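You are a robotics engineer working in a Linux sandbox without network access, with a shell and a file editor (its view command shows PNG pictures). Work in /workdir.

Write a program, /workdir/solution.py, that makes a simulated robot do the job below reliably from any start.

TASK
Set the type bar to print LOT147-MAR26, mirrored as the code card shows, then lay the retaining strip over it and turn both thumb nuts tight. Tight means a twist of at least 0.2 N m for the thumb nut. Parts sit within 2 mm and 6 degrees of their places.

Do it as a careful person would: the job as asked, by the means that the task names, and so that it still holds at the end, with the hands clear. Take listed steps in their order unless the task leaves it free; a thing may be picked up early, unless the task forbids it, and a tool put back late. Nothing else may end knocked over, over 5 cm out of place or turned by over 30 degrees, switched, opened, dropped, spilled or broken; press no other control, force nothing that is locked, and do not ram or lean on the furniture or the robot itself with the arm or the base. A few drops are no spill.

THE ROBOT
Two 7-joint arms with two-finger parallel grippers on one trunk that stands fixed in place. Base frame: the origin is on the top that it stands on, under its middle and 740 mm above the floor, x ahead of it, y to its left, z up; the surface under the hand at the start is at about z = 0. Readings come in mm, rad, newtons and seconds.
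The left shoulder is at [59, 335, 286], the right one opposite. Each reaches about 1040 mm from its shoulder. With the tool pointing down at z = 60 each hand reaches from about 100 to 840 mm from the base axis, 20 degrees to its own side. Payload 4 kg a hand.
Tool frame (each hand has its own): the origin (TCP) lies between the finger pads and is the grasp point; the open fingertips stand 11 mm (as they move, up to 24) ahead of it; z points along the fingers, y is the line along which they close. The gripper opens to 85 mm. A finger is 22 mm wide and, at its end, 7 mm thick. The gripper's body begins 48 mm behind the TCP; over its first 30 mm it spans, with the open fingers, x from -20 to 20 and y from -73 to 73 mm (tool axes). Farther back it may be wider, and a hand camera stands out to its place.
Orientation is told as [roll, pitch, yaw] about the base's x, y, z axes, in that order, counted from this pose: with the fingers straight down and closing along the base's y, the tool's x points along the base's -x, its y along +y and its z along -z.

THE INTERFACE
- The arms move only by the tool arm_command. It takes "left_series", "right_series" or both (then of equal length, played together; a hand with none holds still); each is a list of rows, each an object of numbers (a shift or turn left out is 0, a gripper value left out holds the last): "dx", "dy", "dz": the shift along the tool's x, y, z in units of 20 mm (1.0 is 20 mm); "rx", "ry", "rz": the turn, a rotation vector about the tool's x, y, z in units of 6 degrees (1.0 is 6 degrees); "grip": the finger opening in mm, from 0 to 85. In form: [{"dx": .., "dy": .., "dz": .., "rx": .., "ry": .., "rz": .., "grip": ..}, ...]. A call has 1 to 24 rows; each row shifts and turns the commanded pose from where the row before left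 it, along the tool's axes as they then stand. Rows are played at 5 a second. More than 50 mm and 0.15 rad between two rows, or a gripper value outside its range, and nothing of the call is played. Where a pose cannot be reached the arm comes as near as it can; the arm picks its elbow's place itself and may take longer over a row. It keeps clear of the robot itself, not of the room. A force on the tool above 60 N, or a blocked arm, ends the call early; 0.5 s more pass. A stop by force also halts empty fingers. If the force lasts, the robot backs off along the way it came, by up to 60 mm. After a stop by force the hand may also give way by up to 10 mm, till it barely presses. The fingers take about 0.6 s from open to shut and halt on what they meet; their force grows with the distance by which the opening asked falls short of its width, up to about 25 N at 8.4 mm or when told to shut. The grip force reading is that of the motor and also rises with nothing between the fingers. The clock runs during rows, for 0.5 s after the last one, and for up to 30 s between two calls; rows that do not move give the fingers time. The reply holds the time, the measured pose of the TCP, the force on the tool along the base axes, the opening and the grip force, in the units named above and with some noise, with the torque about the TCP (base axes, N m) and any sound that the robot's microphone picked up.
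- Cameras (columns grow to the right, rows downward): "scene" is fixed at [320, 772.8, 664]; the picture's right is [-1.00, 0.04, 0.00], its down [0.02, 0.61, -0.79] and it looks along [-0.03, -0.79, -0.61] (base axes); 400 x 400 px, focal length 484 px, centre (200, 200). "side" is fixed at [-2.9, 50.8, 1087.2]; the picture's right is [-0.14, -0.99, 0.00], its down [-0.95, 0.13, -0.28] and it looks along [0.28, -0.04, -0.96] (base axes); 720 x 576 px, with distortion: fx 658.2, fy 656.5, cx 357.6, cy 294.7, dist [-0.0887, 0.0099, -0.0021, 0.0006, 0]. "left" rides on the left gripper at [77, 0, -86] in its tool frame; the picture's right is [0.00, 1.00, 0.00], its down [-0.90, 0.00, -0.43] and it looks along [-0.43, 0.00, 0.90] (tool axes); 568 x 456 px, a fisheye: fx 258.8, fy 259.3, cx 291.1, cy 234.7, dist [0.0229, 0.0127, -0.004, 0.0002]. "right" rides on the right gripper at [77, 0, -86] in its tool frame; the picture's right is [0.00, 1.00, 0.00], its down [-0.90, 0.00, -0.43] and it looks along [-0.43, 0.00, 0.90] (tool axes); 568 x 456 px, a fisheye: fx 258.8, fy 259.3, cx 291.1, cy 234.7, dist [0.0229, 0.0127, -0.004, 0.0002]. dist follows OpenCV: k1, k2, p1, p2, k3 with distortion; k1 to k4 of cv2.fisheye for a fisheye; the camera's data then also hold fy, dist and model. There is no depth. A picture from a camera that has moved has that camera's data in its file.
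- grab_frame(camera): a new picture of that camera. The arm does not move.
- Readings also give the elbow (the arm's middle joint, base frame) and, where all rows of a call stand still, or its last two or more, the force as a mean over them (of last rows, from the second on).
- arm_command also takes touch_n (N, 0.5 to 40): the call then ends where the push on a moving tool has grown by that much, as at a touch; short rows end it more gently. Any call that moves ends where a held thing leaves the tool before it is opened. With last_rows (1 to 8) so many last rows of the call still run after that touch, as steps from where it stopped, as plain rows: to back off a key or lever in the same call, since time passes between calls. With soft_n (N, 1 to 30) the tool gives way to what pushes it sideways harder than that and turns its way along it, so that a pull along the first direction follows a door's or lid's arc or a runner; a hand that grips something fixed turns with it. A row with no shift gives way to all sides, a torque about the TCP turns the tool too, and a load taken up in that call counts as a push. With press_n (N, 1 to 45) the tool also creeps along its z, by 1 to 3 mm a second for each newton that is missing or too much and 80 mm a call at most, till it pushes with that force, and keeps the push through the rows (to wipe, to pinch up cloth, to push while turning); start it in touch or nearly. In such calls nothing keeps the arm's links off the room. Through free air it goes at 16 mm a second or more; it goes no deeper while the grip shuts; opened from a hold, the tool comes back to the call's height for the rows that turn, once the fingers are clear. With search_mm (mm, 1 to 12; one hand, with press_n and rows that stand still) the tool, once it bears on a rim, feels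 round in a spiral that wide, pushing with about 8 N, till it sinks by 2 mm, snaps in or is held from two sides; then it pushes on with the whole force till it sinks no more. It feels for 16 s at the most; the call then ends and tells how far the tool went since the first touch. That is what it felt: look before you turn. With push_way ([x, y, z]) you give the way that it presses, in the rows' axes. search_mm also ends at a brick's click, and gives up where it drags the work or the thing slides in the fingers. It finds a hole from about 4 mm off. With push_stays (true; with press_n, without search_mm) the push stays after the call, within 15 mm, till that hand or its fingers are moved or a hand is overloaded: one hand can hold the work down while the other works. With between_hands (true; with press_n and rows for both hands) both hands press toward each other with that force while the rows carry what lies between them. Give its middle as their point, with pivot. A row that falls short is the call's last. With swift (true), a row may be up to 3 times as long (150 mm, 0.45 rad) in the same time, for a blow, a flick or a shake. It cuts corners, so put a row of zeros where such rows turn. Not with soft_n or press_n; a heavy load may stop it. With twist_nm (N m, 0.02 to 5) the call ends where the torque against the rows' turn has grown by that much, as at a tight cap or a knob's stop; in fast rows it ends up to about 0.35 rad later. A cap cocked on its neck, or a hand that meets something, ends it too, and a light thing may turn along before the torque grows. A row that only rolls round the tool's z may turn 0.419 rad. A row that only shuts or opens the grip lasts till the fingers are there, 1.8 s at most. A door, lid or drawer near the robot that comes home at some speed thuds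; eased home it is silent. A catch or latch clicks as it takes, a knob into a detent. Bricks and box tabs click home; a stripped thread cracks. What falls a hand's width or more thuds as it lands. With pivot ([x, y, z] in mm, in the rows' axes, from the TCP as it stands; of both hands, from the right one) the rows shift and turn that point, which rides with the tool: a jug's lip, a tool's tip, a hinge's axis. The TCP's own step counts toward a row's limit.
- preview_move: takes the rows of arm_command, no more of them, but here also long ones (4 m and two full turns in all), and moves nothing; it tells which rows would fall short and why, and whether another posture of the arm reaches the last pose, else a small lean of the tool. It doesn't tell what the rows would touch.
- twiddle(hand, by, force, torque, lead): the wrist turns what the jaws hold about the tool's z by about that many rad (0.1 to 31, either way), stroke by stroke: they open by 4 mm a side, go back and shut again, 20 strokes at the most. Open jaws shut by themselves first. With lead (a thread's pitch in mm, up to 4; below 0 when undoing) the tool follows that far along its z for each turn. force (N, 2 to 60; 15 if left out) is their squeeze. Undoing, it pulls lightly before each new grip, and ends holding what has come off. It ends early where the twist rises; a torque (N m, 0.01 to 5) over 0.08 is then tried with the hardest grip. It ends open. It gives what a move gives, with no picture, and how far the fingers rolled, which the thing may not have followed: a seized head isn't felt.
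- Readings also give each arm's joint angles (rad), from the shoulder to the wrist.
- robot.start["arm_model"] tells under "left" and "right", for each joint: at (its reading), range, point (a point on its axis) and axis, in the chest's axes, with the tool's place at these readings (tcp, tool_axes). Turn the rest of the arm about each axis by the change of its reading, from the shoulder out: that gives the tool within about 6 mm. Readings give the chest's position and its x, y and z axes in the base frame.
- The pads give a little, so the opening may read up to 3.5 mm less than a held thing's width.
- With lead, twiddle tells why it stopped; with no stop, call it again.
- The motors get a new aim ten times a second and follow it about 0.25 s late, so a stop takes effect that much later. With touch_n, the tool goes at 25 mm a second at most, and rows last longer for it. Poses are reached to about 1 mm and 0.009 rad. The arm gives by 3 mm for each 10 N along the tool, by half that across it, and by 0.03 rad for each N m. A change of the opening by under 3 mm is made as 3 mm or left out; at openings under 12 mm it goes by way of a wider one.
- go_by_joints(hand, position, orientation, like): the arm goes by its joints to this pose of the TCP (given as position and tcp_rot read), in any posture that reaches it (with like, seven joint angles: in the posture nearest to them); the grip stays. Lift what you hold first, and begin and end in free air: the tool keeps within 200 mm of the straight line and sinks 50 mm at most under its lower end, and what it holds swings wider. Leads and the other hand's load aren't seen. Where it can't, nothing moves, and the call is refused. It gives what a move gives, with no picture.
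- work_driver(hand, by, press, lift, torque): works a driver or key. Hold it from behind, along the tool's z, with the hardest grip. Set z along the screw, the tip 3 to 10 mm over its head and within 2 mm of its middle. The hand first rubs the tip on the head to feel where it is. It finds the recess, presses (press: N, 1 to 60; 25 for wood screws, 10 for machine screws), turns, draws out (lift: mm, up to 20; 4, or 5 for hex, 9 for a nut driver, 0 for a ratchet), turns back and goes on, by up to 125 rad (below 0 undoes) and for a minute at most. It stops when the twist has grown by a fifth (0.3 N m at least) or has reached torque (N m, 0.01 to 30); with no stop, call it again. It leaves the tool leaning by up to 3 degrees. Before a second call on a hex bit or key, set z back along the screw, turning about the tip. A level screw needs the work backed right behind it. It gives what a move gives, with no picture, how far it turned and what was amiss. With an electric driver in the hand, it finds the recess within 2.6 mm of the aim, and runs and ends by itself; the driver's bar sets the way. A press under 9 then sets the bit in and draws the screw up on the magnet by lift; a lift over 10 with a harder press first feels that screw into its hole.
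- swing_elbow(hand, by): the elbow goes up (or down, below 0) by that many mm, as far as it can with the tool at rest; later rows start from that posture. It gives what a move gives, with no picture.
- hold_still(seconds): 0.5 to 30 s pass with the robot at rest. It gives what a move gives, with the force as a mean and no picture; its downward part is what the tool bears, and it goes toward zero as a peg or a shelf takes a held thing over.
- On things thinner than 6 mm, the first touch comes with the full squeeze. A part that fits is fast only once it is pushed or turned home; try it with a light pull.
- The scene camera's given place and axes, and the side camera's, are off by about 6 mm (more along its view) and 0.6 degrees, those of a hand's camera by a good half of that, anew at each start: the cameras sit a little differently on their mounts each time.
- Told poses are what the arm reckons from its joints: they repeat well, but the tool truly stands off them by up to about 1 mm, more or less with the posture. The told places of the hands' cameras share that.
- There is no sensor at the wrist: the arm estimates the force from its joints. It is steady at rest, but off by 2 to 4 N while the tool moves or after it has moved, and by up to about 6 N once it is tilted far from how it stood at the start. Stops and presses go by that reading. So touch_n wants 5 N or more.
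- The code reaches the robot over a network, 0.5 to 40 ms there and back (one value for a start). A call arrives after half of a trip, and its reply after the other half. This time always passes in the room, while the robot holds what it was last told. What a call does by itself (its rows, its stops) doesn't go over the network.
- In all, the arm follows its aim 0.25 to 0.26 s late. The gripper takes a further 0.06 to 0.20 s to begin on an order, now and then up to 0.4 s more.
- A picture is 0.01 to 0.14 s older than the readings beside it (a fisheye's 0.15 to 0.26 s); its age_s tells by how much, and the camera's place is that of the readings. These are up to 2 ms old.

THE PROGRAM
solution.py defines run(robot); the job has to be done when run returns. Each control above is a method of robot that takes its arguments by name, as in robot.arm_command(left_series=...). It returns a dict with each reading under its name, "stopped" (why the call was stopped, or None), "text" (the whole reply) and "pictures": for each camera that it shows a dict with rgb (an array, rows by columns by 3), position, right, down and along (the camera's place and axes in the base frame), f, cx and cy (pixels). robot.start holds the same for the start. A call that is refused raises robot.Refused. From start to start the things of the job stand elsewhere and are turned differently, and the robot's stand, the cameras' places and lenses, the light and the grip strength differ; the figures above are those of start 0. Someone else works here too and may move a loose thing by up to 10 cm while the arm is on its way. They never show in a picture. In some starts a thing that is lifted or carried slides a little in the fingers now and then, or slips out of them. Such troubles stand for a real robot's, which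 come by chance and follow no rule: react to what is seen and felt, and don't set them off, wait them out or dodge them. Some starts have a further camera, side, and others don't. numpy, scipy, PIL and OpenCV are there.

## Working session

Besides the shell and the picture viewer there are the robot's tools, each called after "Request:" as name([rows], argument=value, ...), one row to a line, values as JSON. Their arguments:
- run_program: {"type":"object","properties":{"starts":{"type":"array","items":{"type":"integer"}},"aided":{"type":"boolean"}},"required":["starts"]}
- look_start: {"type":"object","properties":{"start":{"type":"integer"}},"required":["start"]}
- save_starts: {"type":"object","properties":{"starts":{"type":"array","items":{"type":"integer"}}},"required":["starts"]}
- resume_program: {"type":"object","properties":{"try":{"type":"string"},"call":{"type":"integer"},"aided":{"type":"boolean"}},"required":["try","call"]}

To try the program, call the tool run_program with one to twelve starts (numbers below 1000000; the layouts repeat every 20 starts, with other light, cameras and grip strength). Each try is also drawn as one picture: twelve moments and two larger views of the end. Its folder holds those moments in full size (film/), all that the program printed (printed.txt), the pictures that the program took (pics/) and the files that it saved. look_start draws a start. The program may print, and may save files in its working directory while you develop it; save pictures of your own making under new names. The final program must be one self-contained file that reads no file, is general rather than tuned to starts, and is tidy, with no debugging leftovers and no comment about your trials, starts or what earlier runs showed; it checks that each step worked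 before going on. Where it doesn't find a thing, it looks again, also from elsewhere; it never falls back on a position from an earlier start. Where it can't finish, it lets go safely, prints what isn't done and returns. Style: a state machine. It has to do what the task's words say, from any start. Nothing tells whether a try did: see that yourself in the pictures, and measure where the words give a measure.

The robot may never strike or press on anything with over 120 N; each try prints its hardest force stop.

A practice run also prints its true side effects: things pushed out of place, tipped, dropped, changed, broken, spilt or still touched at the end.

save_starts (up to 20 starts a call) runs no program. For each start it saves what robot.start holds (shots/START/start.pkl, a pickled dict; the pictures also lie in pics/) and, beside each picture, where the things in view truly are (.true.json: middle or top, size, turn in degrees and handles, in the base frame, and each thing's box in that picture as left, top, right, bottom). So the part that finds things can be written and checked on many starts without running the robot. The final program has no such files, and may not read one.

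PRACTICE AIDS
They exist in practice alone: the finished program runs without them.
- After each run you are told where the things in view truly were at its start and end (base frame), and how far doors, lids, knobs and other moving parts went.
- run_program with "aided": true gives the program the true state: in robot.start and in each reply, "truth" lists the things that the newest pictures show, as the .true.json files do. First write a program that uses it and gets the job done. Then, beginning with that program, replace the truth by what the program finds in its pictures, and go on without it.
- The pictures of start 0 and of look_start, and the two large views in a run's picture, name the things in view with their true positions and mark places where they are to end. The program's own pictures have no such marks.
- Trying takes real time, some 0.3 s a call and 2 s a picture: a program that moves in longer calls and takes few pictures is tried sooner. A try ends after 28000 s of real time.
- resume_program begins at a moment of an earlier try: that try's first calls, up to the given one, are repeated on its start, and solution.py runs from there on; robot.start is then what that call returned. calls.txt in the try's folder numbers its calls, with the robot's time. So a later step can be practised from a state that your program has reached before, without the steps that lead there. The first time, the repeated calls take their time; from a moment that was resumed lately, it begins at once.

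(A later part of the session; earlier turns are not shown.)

```bash
cd /workdir; cat runs/015_start44/log.txt | cut -c1-230 | head -150
```

```text
grab keys ['stopped', 'text', 'taken', 'truth', 'pictures']
3 v2 t28 c7 l survey: bar [266.2, -53.7, 0.0]@-91.3 strip [445.0, -52.5, 12.0]@-90.0 nuts ['[167.5, -201.0, 0.0]@-91.3', '[223.0, 210.0, 0.0]@-91.3'] specks 17
12 v6 t66 c6 r calibrate: [('left', [1.1, -1.62, 3.91, 0.2, 0.04, 0.24], '[265.52, -49.85, 0.0]@-90.03'), ('right', [1.7, -0.08, -6.69, -0.37, -0.06, 0.03], '[264.38, -50.79, 0.0]@-90.06')]
29 v14 t77 c1 l search:slug L TMA-1367 specks 9
32 v15 t84 c1 r search:slug L LOTMARF-1234567 specks 2
35 v16 t89 c1 r find_part:slug L [421.0, -317.2, 4.0]@280.3 true [([422.0, -317.0, 21.0], -79.0, 0)]
      in hand at [420.7, -314.1, 43.9]@280.1 exp [421.1, -317.1, 4.0]@280.1 moved [-0.24, -0.0, 0.0] 0.0 true [([422.0, -317.0, 21.0], -79.0, 0)]
39 v18 t95 c0 r pick_up:slug L [420.5, -314.3, 43.9]@280.3 final True w 18.0
      in hand at [263.6, -141.5, 105.4]@270.0 exp [263.5, -144.7, 65.5]@270.0 moved [0.3, 0.08, 0.0] 0.0 true [([265.0, -144.0, 83.0], -90.0, 0)]
44 v19 t98 c0 r carry:slug L 
      call 48 arm_command r [263.7, -141.5, 62.0] F [-0.1, -0.7, 2.0] w 18.0 stopped in row 10 (right hand): TOUCH  
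46 v20 t102 c0 r put_in:slug L 
48 v20 t105 c0 r check_seat:slug L [263.6, -144.5, 22.0]@-90.3 true [([265.0, -144.0, 39.0], -90.0, 0)] off [-0.21, -0.26, 0.0]
52 v21 t110 c1 r find_part:slug O [364.6, -325.1, 4.0]@-87.3 true [([365.0, -325.0, 21.0], -86.0, 0)]
      in hand at [364.7, -322.1, 43.8]@272.9 exp [364.8, -325.1, 3.9]@-87.1 moved [-0.18, 0.0, -0.0] 0.0 true [([366.0, -325.0, 21.0], -88.0, 0)]
56 v23 t116 c0 r pick_up:slug O [364.4, -322.1, 43.9]@272.7 final True w 18.0
      in hand at [264.2, -124.4, 105.8]@270.0 exp [264.1, -127.7, 65.9]@-90.0 moved [0.34, 0.08, 0.0] 0.0 true [([266.0, -127.0, 83.0], -90.0, 0)]
61 v24 t119 c0 r carry:slug O 
      call 65 arm_command r [264.0, -124.1, 61.9] F [0.7, 0.0, 1.2] w 18.0 stopped in row 10 (right hand): TOUCH  
63 v25 t123 c0 r put_in:slug O 
65 v25 t126 c0 r check_seat:slug O [263.9, -127.0, 22.0]@-89.8 true [([265.0, -126.0, 39.0], -90.0, 0)] off [0.16, 0.15, 0.0]
69 v26 t136 c1 l find_part:slug T [358.7, 199.0, 4.0]@75.7 true [([358.0, 199.0, 21.0], 77.0, 0)]
      in hand at [357.8, 196.0, 43.9]@255.5 exp [358.4, 198.9, 4.0]@75.5 moved [-0.76, -0.0, 0.0] 0.0 true [([359.0, 199.0, 21.0], 74.0, 0)]
74 v28 t142 c0 l pick_up:slug T [358.0, 196.1, 43.9]@255.7 final True w 18.0
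      call 80 arm_command l [286.3, -39.2, 120.3] F [-0.7, 1.0, -0.1] w 0.0 stopped in row 19 (left hand): the held thing left the tool; the commanded pose is now the measured one  
   !! Trouble('the left hand was stopped: stopped in row 19 (left hand): the held thing left the tool; the commanded pose is now the measured one')
79 v29 t146 c0 l carry:slug T 
80 v29 t149 c0 l recover:slug T 
83 v29 t164 c6 r survey:slug T bar [264.4, -50.8, 0.0]@-90.1 strip [442.5, -52.5, 12.0]@-90.0 nuts ['[166.0, -198.0, 0.0]@-90.1', '[223.0, 210.0, 0.0]@-90.1'] specks 13
92 v33 t164 c0 r calibrate:slug T [('left', [1.1, -1.62, 3.91, 0.2, 0.04, 0.24], '[265.52, -49.85, 0.0]@-90.03'), ('right', [1.7, -0.08, -6.69, -0.37, -0.06, 0.03], '[264.38, -50.79, 0.0]@-90.06')]
92 v33 t176 c1 l search:slug T LOMA-1367 specks 6
95 v34 t183 c1 r search:slug T LOMARF-1234567 specks 1
98 v35 t190 c1 l search:slug T LOMARF-1234567 specks 0
   !! Trouble('the slug T is not in sight')
101 v36 t190 c0 l search:slug T LOMARF-1234567 specks 0
101 v36 t194 c0 l recover:slug T 
103 v36 t208 c6 r survey:slug T bar [264.4, -50.8, 0.0]@-90.1 strip [443.8, -50.0, 12.0]@-90.0 nuts ['[166.0, -198.0, 0.0]@-90.1', '[223.0, 210.0, 0.0]@-90.1'] specks 14
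112 v40 t208 c0 r calibrate:slug T [('left', [1.1, -1.62, 3.91, 0.2, 0.04, 0.24], '[265.52, -49.85, 0.0]@-90.03'), ('right', [1.7, -0.08, -6.69, -0.37, -0.06, 0.03], '[264.38, -50.79, 0.0]@-90.06')]
112 v40 t220 c1 l search:slug T LOMA-1367 specks 7
115 v41 t228 c1 r search:slug T LOMARF-1234567 specks 2
118 v42 t236 c1 l search:slug T LOMARF-1234567 specks 1
121 v43 t243 c0 r search:slug T LOMARF-1234567 specks 0
   !! Trouble('the slug T is not in sight')
124 v44 t243 c0 r search:slug T LOMARF-1234567 specks 0
124 v44 t246 c0 r recover:slug T 
126 v44 t263 c8 l survey:slug T bar [264.4, -50.8, 0.0]@-90.1 strip [443.8, -51.2, 12.0]@-90.0 nuts ['[166.0, -196.5, 0.0]@-90.1', '[223.0, 210.0, 0.0]@-90.1'] specks 13
135 v48 t263 c0 l calibrate:slug T [('left', [1.1, -1.62, 3.91, 0.2, 0.04, 0.24], '[265.52, -49.85, 0.0]@-90.03'), ('right', [1.7, -0.08, -6.69, -0.37, -0.06, 0.03], '[264.38, -50.79, 0.0]@-90.06')]
135 v48 t273 c1 l search:slug T LOMA-1367 specks 6
137 v49 t281 c1 r search:slug T LOMARF-1234567 specks 1
140 v50 t288 c1 l search:slug T LOMARF-1234567 specks 0
   !! Trouble('the slug T is not in sight')
143 v51 t288 c0 l search:slug T LOMARF-1234567 specks 0
143 v51 t291 c0 l recover:slug T 
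145 v51 t306 c8 r survey:slug T bar [264.4, -50.8, 0.0]@-90.1 strip [443.8, -51.2, 12.0]@-90.0 nuts ['[151.0, -187.5, 0.0]@-90.1', '[223.0, 208.5, 0.0]@-90.1'] specks 13
154 v55 t306 c0 r calibrate:slug T [('left', [1.1, -1.62, 3.91, 0.2, 0.04, 0.24], '[265.52, -49.85, 0.0]@-90.03'), ('right', [1.7, -0.08, -6.69, -0.37, -0.06, 0.03], '[264.38, -50.79, 0.0]@-90.06')]
154 v55 t320 c1 l search:slug T LOMA-1367 specks 6
157 v56 t327 c1 r search:slug T LOMARF-1234567 specks 1
160 v57 t335 c1 l search:slug T LOMARF-1234567 specks 0
   !! Trouble('the slug T is not in sight')
163 v58 t335 c0 l search:slug T LOMARF-1234567 specks 0
163 v58 t338 c0 l recover:slug T 
165 v58 t353 c8 r survey:slug T bar [264.4, -50.8, 0.0]@-90.1 strip [443.8, -50.0, 12.0]@-90.0 nuts ['[166.0, -198.0, 0.0]@-90.1', '[223.0, 210.0, 0.0]@-90.1'] specks 14
174 v62 t353 c0 r calibrate:slug T [('left', [1.1, -1.62, 3.91, 0.2, 0.04, 0.24], '[265.52, -49.85, 0.0]@-90.03'), ('right', [1.7, -0.08, -6.69, -0.37, -0.06, 0.03], '[264.38, -50.79, 0.0]@-90.06')]
174 v62 t367 c1 l search:slug T LOMA-1367 specks 7
177 v63 t374 c1 r search:slug T LOMARF-1234567 specks 2
180 v64 t382 c1 l search:slug T LOMARF-1234567 specks 1
183 v65 t390 c0 r search:slug T LOMARF-1234567 specks 0
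   !! Trouble('the slug T is not in sight')
186 v66 t390 c0 r search:slug T LOMARF-1234567 specks 0
186 v66 t392 c0 r recover:slug T 
188 v66 t410 c8 l survey:slug T bar [264.4, -50.8, 0.0]@-90.1 strip [443.8, -52.5, 12.0]@-90.0 nuts ['[151.0, -187.5, 0.0]@-90.1', '[223.0, 210.0, 0.0]@-90.1'] specks 13
197 v70 t410 c0 l calibrate:slug T [('left', [1.1, -1.62, 3.91, 0.2, 0.04, 0.24], '[265.52, -49.85, 0.0]@-90.03'), ('right', [1.7, -0.08, -6.69, -0.37, -0.06, 0.03], '[264.38, -50.79, 0.0]@-90.06')]
197 v70 t419 c1 l search:slug T LOMA-1367 specks 6
199 v71 t426 c1 r search:slug T LOMARF-1234567 specks 1
202 v72 t434 c1 l search:slug T LOMARF-1234567 specks 0
   !! Trouble('the slug T is not in sight')
205 v73 t434 c0 l search:slug T LOMARF-1234567 specks 0
205 v73 t437 c0 l recover:slug T 
207 v73 t452 c8 r survey:slug T bar [264.4, -50.8, 0.0]@-90.1 strip [443.8, -51.2, 12.0]@-90.0 nuts ['[151.0, -186.0, 0.0]@-90.1', '[223.0, 210.0, 0.0]@-90.1'] specks 13
216 v77 t452 c0 r calibrate:slug T [('left', [1.1, -1.62, 3.91, 0.2, 0.04, 0.24], '[265.52, -49.85, 0.0]@-90.03'), ('right', [1.7, -0.08, -6.69, -0.37, -0.06, 0.03], '[264.38, -50.79, 0.0]@-90.06')]
216 v77 t465 c1 l search:slug T LOMA-1367 specks 6
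219 v78 t473 c1 r search:slug T LOMARF-1234567 specks 1
222 v79 t480 c1 l search:slug T LOMARF-1234567 specks 0
   !! Trouble('the slug T is not in sight')
225 v80 t480 c0 l search:slug T LOMARF-1234567 specks 0
225 v80 t484 c0 l recover:slug T 
227 v80 t498 c8 r survey:slug T bar [264.4, -50.8, 0.0]@-90.1 strip [443.8, -51.2, 12.0]@-90.0 nuts ['[166.0, -198.0, 0.0]@-90.1', '[223.0, 210.0, 0.0]@-90.1'] specks 14
236 v84 t498 c0 r calibrate:slug T [('left', [1.1, -1.62, 3.91, 0.2, 0.04, 0.24], '[265.52, -49.85, 0.0]@-90.03'), ('right', [1.7, -0.08, -6.69, -0.37, -0.06, 0.03], '[264.38, -50.79, 0.0]@-90.06')]
236 v84 t512 c1 l search:slug T LOMA-1367 specks 7
239 v85 t519 c1 r search:slug T LOMARF-1234567 specks 2
242 v86 t527 c1 l search:slug T LOMARF-1234567 specks 1
245 v87 t535 c1 r search:slug T LOMARF-1234567 specks 0
   !! Trouble('the slug T is not in sight')
248 v88 t535 c0 r search:slug T LOMARF-1234567 specks 0
248 v88 t538 c0 r recover:slug T 
250 v88 t555 c8 l survey:slug T bar [264.4, -50.8, 0.0]@-90.1 strip [443.8, -51.2, 12.0]@-90.0 nuts ['[151.0, -187.5, 0.0]@-90.1', '[223.0, 210.0, 0.0]@-90.1'] specks 13
259 v92 t555 c0 l calibrate:slug T [('left', [1.1, -1.62, 3.91, 0.2, 0.04, 0.24], '[265.52, -49.85, 0.0]@-90.03'), ('right', [1.7, -0.08, -6.69, -0.37, -0.06, 0.03], '[264.38, -50.79, 0.0]@-90.06')]
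259 v92 t565 c1 l search:slug T LOMA-1367 specks 6
261 v93 t572 c1 r search:slug T LOMARF-1234567 specks 1
264 v94 t580 c1 l search:slug T LOMARF-1234567 specks 0
   !! Trouble('the slug T is not in sight')
267 v95 t580 c0 l search:slug T LOMARF-1234567 specks 0
267 v95 t583 c0 l recover:slug T 
269 v95 t597 c8 r survey:slug T bar [264.4, -50.8, 0.0]@-90.1 strip [442.5, -51.2, 12.0]@-90.0 nuts ['[151.0, -187.5, 0.0]@-90.1', '[223.0, 210.0, 0.0]@-90.1'] specks 14
278 v99 t597 c0 r calibrate:slug T [('left', [1.1, -1.62, 3.91, 0.2, 0.04, 0.24], '[265.52, -49.85, 0.0]@-90.03'), ('right', [1.7, -0.08, -6.69, -0.37, -0.06, 0.03], '[264.38, -50.79, 0.0]@-90.06')]
278 v99 t611 c1 l search:slug T LOMA-1367 specks 7
281 v100 t619 c1 r search:slug T LOMARF-1234567 specks 2
284 v101 t626 c1 l search:slug T LOMARF-1234567 specks 1
287 v102 t629 c1 l search:slug T LOMARF-1234567 specks 0
   !! Trouble('the slug T is not in sight')
289 v103 t629 c0 l search:slug T LOMARF-1234567 specks 0
289 v103 t632 c0 l recover:slug T 
291 v103 t646 c8 r survey:slug T bar [264.4, -50.8, 0.0]@-90.1 strip [443.8, -51.2, 12.0]@-90.0 nuts ['[166.0, -198.0, 0.0]@-90.1', '[223.0, 210.0, 0.0]@-90.1'] specks 14
300 v107 t646 c0 r calibrate:slug T [('left', [1.1, -1.62, 3.91, 0.2, 0.04, 0.24], '[265.52, -49.85, 0.0]@-90.03'), ('right', [1.7, -0.08, -6.69, -0.37, -0.06, 0.03], '[264.38, -50.79, 0.0]@-90.06')]
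300 v107 t660 c1 l search:slug T LOMA-1367 specks 7
303 v108 t668 c1 r search:slug T LOMARF-1234567 specks 2
306 v109 t675 c1 l search:slug T LOMARF-1234567 specks 1
309 v110 t683 c0 r search:slug T LOMARF-1234567 specks 0
   !! Trouble('the slug T is not in sight')
312 v111 t683 c0 r search:slug T LOMARF-1234567 specks 0
312 v111 t685 c0 r recover:slug T 
314 v111 t702 c6 l survey:slug T bar [264.4, -50.8, 0.0]@-90.1 strip [444.2, -51.3, 12.0]@-90.7 nuts ['[151.0, -187.5, 0.0]@-90.1', '[223.0, 210.0, 0.0]@-90.1'] specks 13
323 v115 t702 c0 l calibrate:slug T [('left', [1.1, -1.62, 3.91, 0.2, 0.04, 0.24], '[265.52, -49.85, 0.0]@-90.03'), ('right', [1.7, -0.08, -6.69, -0.37, -0.06, 0.03], '[264.38, -50.79, 0.0]@-90.06')]
323 v115 t710 c1 l search:slug T LOMA-1367 specks 6
325 v116 t718 c1 r search:slug T LOMARF-1234567 specks 1
328 v117 t725 c1 l search:slug T LOMARF-1234567 specks 0
   !! Trouble('the slug T is not in sight')
331 v118 t725 c0 l search:slug T LOMARF-1234567 specks 0
331 v118 t728 c0 l recover:slug T 
333 v118 t742 c8 r survey:slug T bar [264.4, -50.8, 0.0]@-90.1 strip [443.8, -51.2, 12.0]@-90.0 nuts ['[151.0, -186.0, 0.0]@-90.1', '[223.0, 210.0, 0.0]@-90.1'] specks 14
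342 v122 t742 c0 r calibrate:slug T [('left', [1.1, -1.62, 3.91, 0.2, 0.04, 0.24], '[265.52, -49.85, 0.0]@-90.03'), ('right', [1.7, -0.08, -6.69, -0.37, -0.06, 0.03], '[264.38, -50.79, 0.0]@-90.06')]
342 v122 t756 c1 l search:slug T LOMA-1367 specks 7
345 v123 t764 c1 r search:slug T LOMARF-1234567 specks 2
348 v124 t772 c1 l search:slug T LOMARF-1234567 specks 1
351 v125 t775 c1 l search:slug T LOMARF-1234567 specks 0
   !! Trouble('the slug T is not in sight')
353 v126 t775 c0 l search:slug T LOMARF-1234567 specks 0
353 v126 t777 c0 l recover:slug T 
355 v126 t792 c8 r survey:slug T bar [264.4, -50.8, 0.0]@-90.1 strip [443.0, -51.2, 12.0]@-90.7 nuts ['[166.0, -198.0, 0.0]@-90.1', '[223.0, 210.0, 0.0]@-90.1'] specks 14
364 v130 t792 c0 r calibrate:slug T [('left', [1.1, -1.62, 3.91, 0.2, 0.04, 0.24], '[265.52, -49.85, 0.0]@-90.03'), ('right', [1.7, -0.08, -6.69, -0.37, -0.06, 0.03], '[264.38, -50.79, 0.0]@-90.06')]
364 v130 t806 c1 l search:slug T LOMA-1367 specks 7
367 v131 t813 c1 r search:slug T LOMARF-1234567 specks 2
370 v132 t821 c1 l search:slug T LOMARF-1234567 specks 1
373 v133 t828 c0 r search:slug T LOMARF-1234567 specks 0
   !! Trouble('the slug T is not in sight')
376 v134 t828 c0 r search:slug T LOMARF-1234567 specks 0
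376 v134 t832 c0 r finish:slug T 
```

```bash
cd /workdir; for r in 017_start52 018_start52 019_start52; do echo == $r; cut -c1-260 runs/$r/printed.txt | head -60; done; ls runs/019_start52 | head -20
```

```text
== 017_start52
[ 265.1 -173.1   69.8] 32.9
grip 0 step 2.8 [(0.12, 1), (0.16, 14), (0.19, 2), (0.22, 41), (0.25, 21), (0.3, '-')]
grip 0 step 8 [(0.12, 1), (0.16, 1), (0.19, 4), (0.22, 20), (0.25, 24), (0.3, 43)]
grip 0 step 22 [(0.12, 0), (0.16, 3), (0.19, 21), (0.22, 20), (0.25, 23), (0.3, '-')]
grip 33 step 2.8 [(0.04, '-'), (0.08, 5), (0.12, 23)]
grip 33 step 8 [(0.04, 2), (0.08, '-'), (0.12, '-')]
grip 33 step 22 [(0.04, 10), (0.08, 37), (0.12, 32)]
static [0.0, 0.15, 0.19, 0.13, 0.17, 0.12, 0.12, 0.22, 0.25, 0.31, 0.23, 0.33]
open [0.27, 0.28, 0.28, 0.28, 0.28, 0.29]
static [0.4, 0.28, 0.28, 0.28, 0.23, 0.12, 0.12, 0.09, 0.23, 0.23, -0.01, 0.17]
open [0.17, 0.17, 0.18, 0.17, 0.17, 0.17]
time: 496.2
left_position: [391.4, 519.8, 330.6]
left_tcp_rot: [-0.002, -0.002, 3.138]
left_ft_force: [0.9, 2.5, -1.3]
left_ft_torque: [-0.52, 0.25, 0.1]
left_gripper_width: 60.5
left_grasp_force: 0.1
left_joint angles: [0.136, 0.206, 0.82, 1.609, -0.15, 1.393, 0.705]
left_elbow: [150.8, 325.0, 697.1]
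right_position: [265.1, -173.9, 70.2]
right_tcp_rot: [0.006, -0.004, -0.961]
right_ft_force: [-0.5, 2.0, 0.9]
right_ft_torque: [-0.27, -0.18, 0.18]
right_gripper_width: 33.6
right_grasp_force: 0.0
right_joint angles: [-0.157, 0.717, -1.164, 2.41, 1.105, 0.747, 0.319]
right_elbow: [326.9, -382.1, 607.1]
right joints allow a turn about the tool's z of: [5.934, -3.142]
chest position: [-0.2, -0.1, 285.7]
chest axes: [[1.0, 0.0, 0.0], [0.0, 1.0, 0.0], [0.0, 0.0, 1.0]]
== 018_start52
dx 1 [([-2.1, 1.3, 0.4], 0.4, ''), ([-5.6, 0.3, 0.8], 0.6, ''), ([-8.7, 1.6, 0.2], 0.6, ''), ([-10.6, 1.2, 0.0], 0.8, ''), ([-11.4, 2.0, 1.4], 2.8, ''), ([-11.6, 2.4, 2.3], 3.7, '')]
  rest [[-11.6, 2.3, 2.2], [-11.6, 2.4, 2.3], [-11.3, 2.2, 2.3]]
dx -1 [([2.6, -1.5, -0.4], -0.1, ''), ([4.6, -0.8, 0.8], -0.1, ''), ([8.3, -1.7, 0.7], -0.3, ''), ([9.8, -1.4, 0.6], -0.4, ''), ([11.2, -3.1, -0.0], -1.9, ''), ([11.7, -2.4, -0.0], -2.8, '')]
  rest [[11.8, -2.5, -0.2], [11.6, -2.5, -0.3], [11.6, -2.3, 0.1]]
dz -1 [([1.0, 1.5, 7.8], -0.5, ''), ([0.8, 2.3, 13.3], -1.3, ''), ([1.0, 1.7, 13.7], -3.2, ''), ([-0.0, 1.8, 11.9], -5.3, ''), ([0.2, 1.6, 0.1], -10.3, 'stopped in row 1 (right hand):'), ([-1.4, 1.2, 1.3], -12.3, '')]
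  rest [[-1.4, 1.2, 1.3], [-1.3, 1.2, 1.3], [-1.4, 1.2, 1.3]]
grip 0 [(0.15, 6), (0.2, 6), (0.25, 3), (0.3, 0), (0.35, 0)]
grip 33 [(0.03, 4), (0.06, 5), (0.1, 2), (0.15, 0)]
== 019_start52
[ 265.6 -172.9   70. ] 32.9
start 157.0
twiddle 2 100.0 0.995 1 
twiddle 2 43.0 0.995 1 
twiddle 2 4.0 0.541 2 the twist at the wrist rose to the torqu
twiddle 5 2.0 0.0 2 the twist at the wrist rose to the torqu
twiddle 5 2.0 0.0 2 the twist at the wrist rose to the torqu
twiddle 10 2.0 0.017 2 the twist at the wrist rose to the torqu
twiddle 10 2.0 0.0 2 the twist at the wrist rose to the torqu
twiddle 15 2.0 0.0 2 the twist at the wrist rose to the torqu
twiddle 15 2.0 0.0 2 the twist at the wrist rose to the torqu
twiddle 20 2.0 0.0 2 the twist at the wrist rose to the torqu
twiddle 60 -11.0 0.995 1 
normal [-16.0, -18.0, -18.0, -19.0, -19.0, -19.0] [0.0, -2.0, -0.0] 25.5 None
slow [-20.0, -21.0, -22.0] [0.0, -1.0, -0.0] 25.5 None
swift [-22.0, -22.0] [0.0, -1.0, -1.0] 25.5 None
high [-23.0, -23.0] [0.0, -1.0, -0.0] 25.5 None
low [-24.0, -25.0] [1.0, 1.0, -1.0] 25.9 None
y+3 [-25.0, -26.0] [-2.0, -9.0, -1.0] 25.9 None
y+5 [-26.0, -26.0] [-2.0, -13.0, -2.0] 25.9 None
x+9 [-26.0, -22.0] [-4.0, -13.0, -1.0] 25.5 None
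x+12 [-23.0, -23.0] [2.0, -2.0, 0.0] 0.0 stopped in row 8 (right hand): the held thing left the tool; the commanded pose is now the measured one
x-12 [-21.0, -23.0] [-0.0, -0.0, -0.0] 0.0 stopped in row 6 (right hand): the held thing left the tool; the commanded pose is now the measured one
normal [-11.0, -12.0] [3.0, -1.0, -1.0] 25.5 None
calls.txt
film
film.png
pics
printed.txt
solution.py
```

```bash
cd /workdir; for d in runs/01[2-6]_*; do echo "$d: $(cat $d/printed.txt | sort | uniq -c | cut -c1-110 | tr '\n' ';' | cut -c1-420)"; done; grep -h -B3 -A1 "shifted in" runs/01[3-6]_*/log.txt | cut -c1-220 | head -70
```

```text
runs/012_start20:       1 left [210.3, 550.1, 328.9] [46.0, 290.1, 705.0] [-1.381, -0.094, -0.353, 1.871, -0.038, 1.36, 1.033] 1;      1 left [339.6, 200.3, 290.6] [89.9, 358.0, 705.1] [-0.546, 0.11, -1.058, 1.859, 0.103, 1.234, 1.028] 5.2;      1 left [339.6, 380.2, 289.6] [50.1, 328.0, 707.0] [-0.909, -0.009, -0.712, 1.925, -0.003, 1.225, 1.77] 7;      1 right [209.8, -550.0, 329.8] [28.7, -302.0, 705.0] [-0.859, -0.101, 0.108, 1.88
runs/012_start21:       1 left [209.7, 550.0, 329.2] [18.0, 311.1, 704.1] [-0.555, -0.115, 0.374, 1.888, 0.042, 1.363, 0.92] 10.;      1 left [339.2, 379.8, 289.8] [47.0, 333.9, 706.0] [-0.15, -0.03, 0.033, 1.948, 0.0, 1.223, 1.751] 7.5 -1;      1 left [340.1, 200.0, 290.0] [75.9, 333.1, 706.1] [0.154, 0.042, -0.29, 1.878, 0.016, 1.225, 1.121] 5.8 ;      1 right [209.9, -550.1, 329.7] [53.9, -285.0, 703.9] [-1.567, -0.101, -0.524, 1.8
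runs/012_start22:       1 left [209.8, 549.9, 330.7] [23.0, 305.0, 703.8] [-0.733, -0.108, 0.216, 1.883, 0.023, 1.363, 0.949] 10;      1 left [339.3, 380.2, 290.1] [46.1, 331.1, 706.1] [-0.34, -0.028, -0.15, 1.944, -0.005, 1.22, 1.758] 6.8;      1 left [340.2, 200.1, 290.4] [77.9, 337.0, 706.0] [-0.038, 0.052, -0.485, 1.871, 0.021, 1.229, 1.121] 5.;      1 right [210.4, -550.3, 329.6] [55.2, -284.8, 704.0] [-1.593, -0.099, -0.541, 1.8
runs/012_start23:       1 left [209.7, 549.7, 330.2] [21.9, 304.9, 704.1] [-0.702, -0.112, 0.248, 1.885, 0.024, 1.363, 0.944] 10;      1 left [339.2, 379.9, 289.9] [48.0, 332.0, 705.8] [-0.304, -0.023, -0.115, 1.941, -0.005, 1.227, 1.759] ;      1 left [339.7, 200.3, 290.1] [77.0, 336.1, 705.9] [0.0, 0.047, -0.445, 1.874, 0.019, 1.225, 1.121] 5.2 -;      1 right [209.5, -550.1, 328.5] [42.8, -292.1, 704.9] [-1.3, -0.094, -0.288, 1.874
runs/012_start24:       1 left [209.6, 549.9, 329.5] [26.1, 305.0, 705.0] [-0.763, -0.103, 0.192, 1.881, 0.019, 1.365, 0.949] 10;      1 left [339.5, 380.2, 289.9] [48.0, 331.2, 706.0] [-0.368, -0.023, -0.182, 1.939, -0.005, 1.225, 1.756] ;      1 left [339.9, 200.5, 290.3] [77.9, 336.9, 705.9] [-0.066, 0.052, -0.515, 1.871, 0.026, 1.227, 1.117] 5.;      1 right [209.7, -550.1, 330.1] [47.0, -288.0, 704.0] [-1.41, -0.099, -0.379, 1.86
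runs/012_start25:       1 left [210.4, 549.8, 329.5] [13.8, 313.1, 704.1] [-0.476, -0.124, 0.435, 1.892, 0.056, 1.361, 0.895] 10;      1 left [339.9, 380.1, 290.1] [48.0, 335.1, 706.1] [-0.066, -0.03, 0.112, 1.946, 0.003, 1.225, 1.751] 6.8;      1 left [340.4, 200.0, 290.0] [76.0, 332.0, 705.9] [0.236, 0.038, -0.202, 1.88, 0.009, 1.225, 1.133] 5.0 ;      1 right [209.7, -549.7, 329.7] [-86.0, -446.1, 663.1] [0.623, -0.471, 1.07, 1.902
runs/012_start26:       1 left [209.2, 549.6, 329.5] [22.1, 303.1, 704.1] [-0.747, -0.113, 0.202, 1.89, 0.024, 1.356, 0.941] 10.;      1 left [339.6, 380.0, 289.9] [49.0, 331.7, 706.2] [-0.351, -0.021, -0.164, 1.937, -0.003, 1.227, 1.759] ;      1 left [339.9, 200.4, 290.6] [78.1, 337.1, 706.0] [-0.049, 0.052, -0.497, 1.871, 0.024, 1.229, 1.114] 4.;      1 right [209.9, -549.9, 328.9] [27.9, -303.1, 705.1] [-0.845, -0.101, 0.122, 1.88
runs/012_start27:       1 left [210.2, 550.3, 328.3] [81.1, 269.9, 702.1] [1.506, 0.14, 2.651, 1.899, -0.068, 1.363, 1.162] 16.1;      1 left [339.4, 380.0, 289.7] [57.9, 291.8, 704.9] [2.08, 0.072, 2.386, 1.967, -0.052, 1.229, 1.897] 12.7;      1 left [340.3, 200.1, 289.5] [70.9, 321.2, 706.9] [2.375, -0.017, 1.983, 1.913, 0.016, 1.222, 1.175] 10.;      1 right [210.6, -549.8, 330.2] [19.0, -309.1, 704.1] [-0.585, -0.115, 0.342, 1.88
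runs/012_start28:       1 left [210.0, 549.8, 330.4] [14.0, 313.0, 704.1] [-0.489, -0.122, 0.428, 1.888, 0.051, 1.367, 0.909] 10;      1 left [339.9, 199.9, 290.2] [75.0, 332.3, 706.1] [0.22, 0.037, -0.213, 1.88, 0.005, 1.225, 1.134] 5.5 -;      1 left [340.1, 380.3, 290.3] [48.1, 334.0, 706.0] [-0.08, -0.03, 0.099, 1.946, 0.002, 1.225, 1.751] 7.3 ;      1 right [210.0, -549.7, 329.4] [-75.2, -420.9, 674.1] [0.539, -0.408, 1.065, 1.90
runs/012_start29:       1 left [209.5, 549.6, 329.4] [22.9, 305.0, 704.1] [-0.721, -0.11, 0.223, 1.888, 0.028, 1.36, 0.935] 10.3;      1 left [339.9, 199.9, 290.0] [78.0, 336.1, 706.2] [-0.021, 0.051, -0.468, 1.873, 0.021, 1.225, 1.115] 5.;      1 left [339.9, 380.0, 289.9] [49.1, 332.1, 705.9] [-0.325, -0.021, -0.14, 1.939, -0.003, 1.227, 1.758] 6;      1 right [210.1, -550.0, 330.2] [49.0, -289.1, 704.1] [-1.445, -0.094, -0.41, 1.86
runs/013_start42:       1 the slug 1 has shifted in the fingers;
runs/014_start41:       1 Not done: slug R, slug 2, slug 6, retaining strip, right thumb nut, left thumb nut;      8 the slug R is no longer where it was;      1 the slug R is not in sight;
runs/014_start42:       1 Done: the type is set and clamped.;
runs/014_start43:       1 Done: the type is set and clamped.;      1 the fingers did not close on the left thumb nut;      1 the retaining strip did not go in;
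runs/014_start48:       1 Done: the type is set and clamped.;      5 the retaining strip did not go in;
runs/015_start41:       1 Done: the type is set and clamped.;
runs/015_start44:       1 Not done: slug T, slug 1, slug 4, slug 7, slug -, slug M, slug A, slug R, slug 2, slug 6, retaining st;      1 the left hand was stopped: stopped in row 19 (left hand): the held thing left the tool; the commanded ;     14 the slug T is not in sight;
runs/015_start45:       1 Done: the type is set and clamped.;
runs/015_start46:       1 Not done: right thumb nut, left thumb nut;      1 the left camera's views of the bar do not agree;      1 the left hand was stopped: stopped in row 7 (left hand): the held thing left the tool; the commanded p;      1 the right hand was stopped: stopped in row 4 (right hand): the held thing left the tool; the commanded;     10 the right thumb nut did not go in;      1 the right thumb nut has shifted in the fin
runs/015_start47:       1 Done: the type is set and clamped.;      1 the left thumb nut has moved;     14 the slug A has shifted in the fingers;
runs/015_start49:       1 Done: the type is set and clamped.;
runs/015_start50:       1 Done: the type is set and clamped.;
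runs/015_start51:       1 Done: the type is set and clamped.;
runs/015_start52:       1 Not done: left thumb nut;      1 the left thumb nut does not get tight;     12 the left thumb nut is not in sight;      2 the right camera's views of the bar do not agree;
runs/015_start53:       1 Done: the type is set and clamped.;      1 the left hand was stopped: stopped in row 7 (left hand): the held thing left the tool; the commanded p;      1 the slug L has shifted in the fingers;      1 the slug O has shifted in the fingers;
runs/015_start54:       1 Done: the type is set and clamped.;      1 the slug A has shifted in the fingers;      5 the slug R has shifted in the fingers;
runs/015_start55:       1 Done: the type is set and clamped.;
runs/016_start49:       1 Done: the type is set and clamped.;
runs/016_start52:       1 Not done: right thumb nut, left thumb nut;      1 row 1 steps farther than a row can; nothing moved;      1 the right thumb nut did not go in;      1 the right thumb nut does not get tight;      1 the right thumb nut has moved;     11 the right thumb nut is not in sight;
85 v28 t173 c2 l find_part:slug 1 [387.7, 157.1, 4.0]@268.6 true [([388.0, 157.0, 21.0], -91.0, 0)]
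      call 91 arm_command l [387.5, 159.7, 43.7] F [0.4, 1.6, 1.3] w 34.0   
89 v30 t179 c0 l pick_up:slug 1 [387.8, 160.1, 43.9]@88.6 final True w 18.0
   !! Trouble('the slug 1 has shifted in the fingers')
93 v30 t182 c0 l carry:slug 1 [387.8, 160.1, 43.9]@88.6 in hand [0.0, 0.0, 0.0] 0.0 true [([265.0, -93.0, 83.0], -90.0, 0)]
--
      in hand at [419.2, 346.6, 43.3]@85.4 exp [419.0, 343.5, 3.4]@265.4 moved [-0.29, 0.0, 0.0] 0.0 true [([419.0, 343.0, 21.0], -94.0, 0)]
196 v66 t325 c0 l pick_up:slug A [419.2, 346.3, 43.9]@85.4 final True w 18.0
      in hand at [265.2, 45.4, 105.2]@89.6 exp [265.1, 42.7, 65.3]@269.6 moved None -4.2 true [([265.0, 42.0, 83.0], -90.0, 0)]
   !! Trouble('the slug A has shifted in the fingers')
201 v67 t329 c0 l carry:slug A 
--
      in hand at [317.2, -35.0, 26.4]@359.9 exp [317.2, -34.9, -0.2]@-90.1 moved [-1.0, 0.0, 0.0] 0.0 true [([310.0, 248.0, 6.0], -137.0, 0), ([318.0, -35.0, 6.0], -169.0, 180)]
326 v102 t531 c0 r pick_up:right thumb nut [316.9, -35.2, 26.6]@359.9 final True w 25.5
      in hand at [264.5, -123.1, 92.3]@305.3 exp [265.2, -123.8, 65.7]@-144.7 moved None 54.6 true [([310.0, 248.0, 6.0], -137.0, 0), ([265.0, -123.0, 72.0], 137.0, 180)]
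   !! Trouble('the right thumb nut has shifted in the fingers')
331 v103 t534 c0 r carry:right thumb nut 
--
      call 197 arm_command l [297.7, 391.9, 43.8] F [0.3, 0.3, -0.4] w 33.5  {'head pan, tilt': [0.035, 1.084]} 
      call 198 arm_command l [297.7, 391.9, 43.9] F [0.4, 0.2, -0.3] w 18.0  {'head pan, tilt': [0.035, 1.084]} 
      in hand at [297.7, 391.9, 43.9]@96.0 exp [297.9, 389.0, 4.0]@276.0 moved None 0.2 true [([298.0, 389.0, 21.0], -84.0, 0)]
   !! Trouble('the slug A has shifted in the fingers')
195 v60 t327 c0 l pick_up:slug A [298.0, 392.0, 43.9]@96.1 final True w 18.0
--
      call 211 arm_command l [315.1, 172.3, 40.4] F [-0.9, 1.2, 1.3] w 33.5  {'head pan, tilt': [0.035, 1.084]} 
      call 212 arm_command l [315.1, 172.3, 40.3] F [-0.9, 1.1, 1.3] w 18.0  {'head pan, tilt': [0.035, 1.084]} 
      in hand at [315.1, 172.3, 40.3]@90.6 exp [315.1, 169.4, 0.4]@270.6 moved None -0.1 true [([315.0, 169.0, 17.0], -90.0, 0)]
   !! Trouble('the slug A has shifted in the fingers')
209 v63 t346 c0 l pick_up:slug A [314.7, 172.2, 39.9]@90.5 final True w 18.0
--
      call 225 arm_command l [314.1, 172.5, 40.2] F [-0.9, -0.2, -0.1] w 33.5  {'head pan, tilt': [0.035, 1.084]} 
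      call 226 arm_command l [314.0, 172.5, 40.2] F [-0.8, -0.2, 0.0] w 18.0  {'head pan, tilt': [0.035, 1.084]} 
      in hand at [314.0, 172.5, 40.2]@89.7 exp [314.0, 169.5, 0.3]@269.7 moved None 0.1 true [([314.0, 169.0, 17.0], -90.0, 0)]
   !! Trouble('the slug A has shifted in the fingers')
223 v66 t363 c0 l pick_up:slug A [314.1, 172.1, 39.9]@89.8 final True w 18.0
--
      call 239 arm_command l [314.3, 172.4, 40.3] F [0.0, 1.1, -0.1] w 33.5  {'head pan, tilt': [0.035, 1.084]} 
      call 240 arm_command l [314.2, 172.5, 40.3] F [-0.1, 1.2, -0.1] w 18.0  {'head pan, tilt': [0.035, 1.084]} 
      in hand at [314.2, 172.5, 40.3]@90.2 exp [314.2, 169.4, 0.4]@270.2 moved None 0.2 true [([314.0, 169.0, 17.0], -90.0, 0)]
   !! Trouble('the slug A has shifted in the fingers')
237 v69 t380 c0 l pick_up:slug A [314.3, 172.3, 39.9]@90.4 final True w 18.0
--
      call 253 arm_command l [314.2, 173.1, 39.8] F [0.0, 1.4, 0.3] w 33.5  {'head pan, tilt': [0.035, 1.084]} 
      call 254 arm_command l [314.2, 173.1, 39.9] F [0.0, 1.3, 0.5] w 18.0  {'head pan, tilt': [0.035, 1.084]} 
      in hand at [314.2, 173.1, 39.9]@90.3 exp [314.3, 170.1, 0.0]@270.3 moved None -0.1 true [([314.0, 169.0, 17.0], -90.0, 0)]
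   !! Trouble('the slug A has shifted in the fingers')
251 v72 t397 c0 l pick_up:slug A [314.6, 173.2, 39.9]@90.2 final True w 18.0
--
      call 267 arm_command l [314.7, 171.9, 40.0] F [0.3, 0.7, 0.7] w 33.5  {'head pan, tilt': [0.035, 1.084]} 
      call 268 arm_command l [314.7, 171.8, 40.0] F [-1.1, 1.4, 0.8] w 18.0  {'head pan, tilt': [0.035, 1.084]} 
      in hand at [314.7, 171.8, 40.0]@90.7 exp [314.6, 169.0, 0.1]@270.7 moved None -0.0 true [([315.0, 169.0, 17.0], -89.0, 0)]
   !! Trouble('the slug A has shifted in the fingers')
265 v75 t414 c0 l pick_up:slug A [314.8, 171.9, 39.9]@90.7 final True w 18.0
--
      call 281 arm_command l [314.9, 172.1, 40.3] F [-0.2, 0.3, 1.6] w 33.5  {'head pan, tilt': [0.035, 1.084]} 
      call 282 arm_command l [314.9, 172.1, 40.4] F [-0.3, 0.2, 1.9] w 18.0  {'head pan, tilt': [0.035, 1.084]} 
      in hand at [314.9, 172.1, 40.4]@90.2 exp [315.0, 169.2, 0.5]@270.2 moved None -0.1 true [([315.0, 169.0, 17.0], -90.0, 0)]
   !! Trouble('the slug A has shifted in the fingers')
279 v78 t431 c0 l pick_up:slug A [315.1, 172.4, 39.9]@90.1 final True w 18.0
--
      call 295 arm_command l [314.2, 172.4, 40.0] F [-0.6, -0.4, 0.9] w 33.5  {'head pan, tilt': [0.035, 1.084]} 
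      call 296 arm_command l [314.2, 172.4, 40.1] F [-0.6, -0.3, 1.3] w 18.0  {'head pan, tilt': [0.035, 1.084]} 
      in hand at [314.2, 172.4, 40.1]@90.6 exp [314.2, 169.5, 0.2]@270.6 moved None -0.1 true [([314.0, 169.0, 17.0], -89.0, 0)]
   !! Trouble('the slug A has shifted in the fingers')
293 v81 t449 c0 l pick_up:slug A [314.5, 172.2, 39.9]@90.4 final True w 18.0
--
      call 309 arm_command l [314.6, 172.3, 39.6] F [-0.4, -0.2, 0.2] w 33.5  {'head pan, tilt': [0.035, 1.084]} 
      call 310 arm_command l [314.2, 172.4, 39.7] F [-0.8, -0.1, -0.2] w 18.0  {'head pan, tilt': [0.035, 1.084]} 
      in hand at [314.2, 172.4, 39.7]@90.4 exp [314.1, 169.3, -0.2]@270.4 moved None -0.1 true [([314.0, 169.0, 17.0], -90.0, 0)]
   !! Trouble('the slug A has shifted in the fingers')
```

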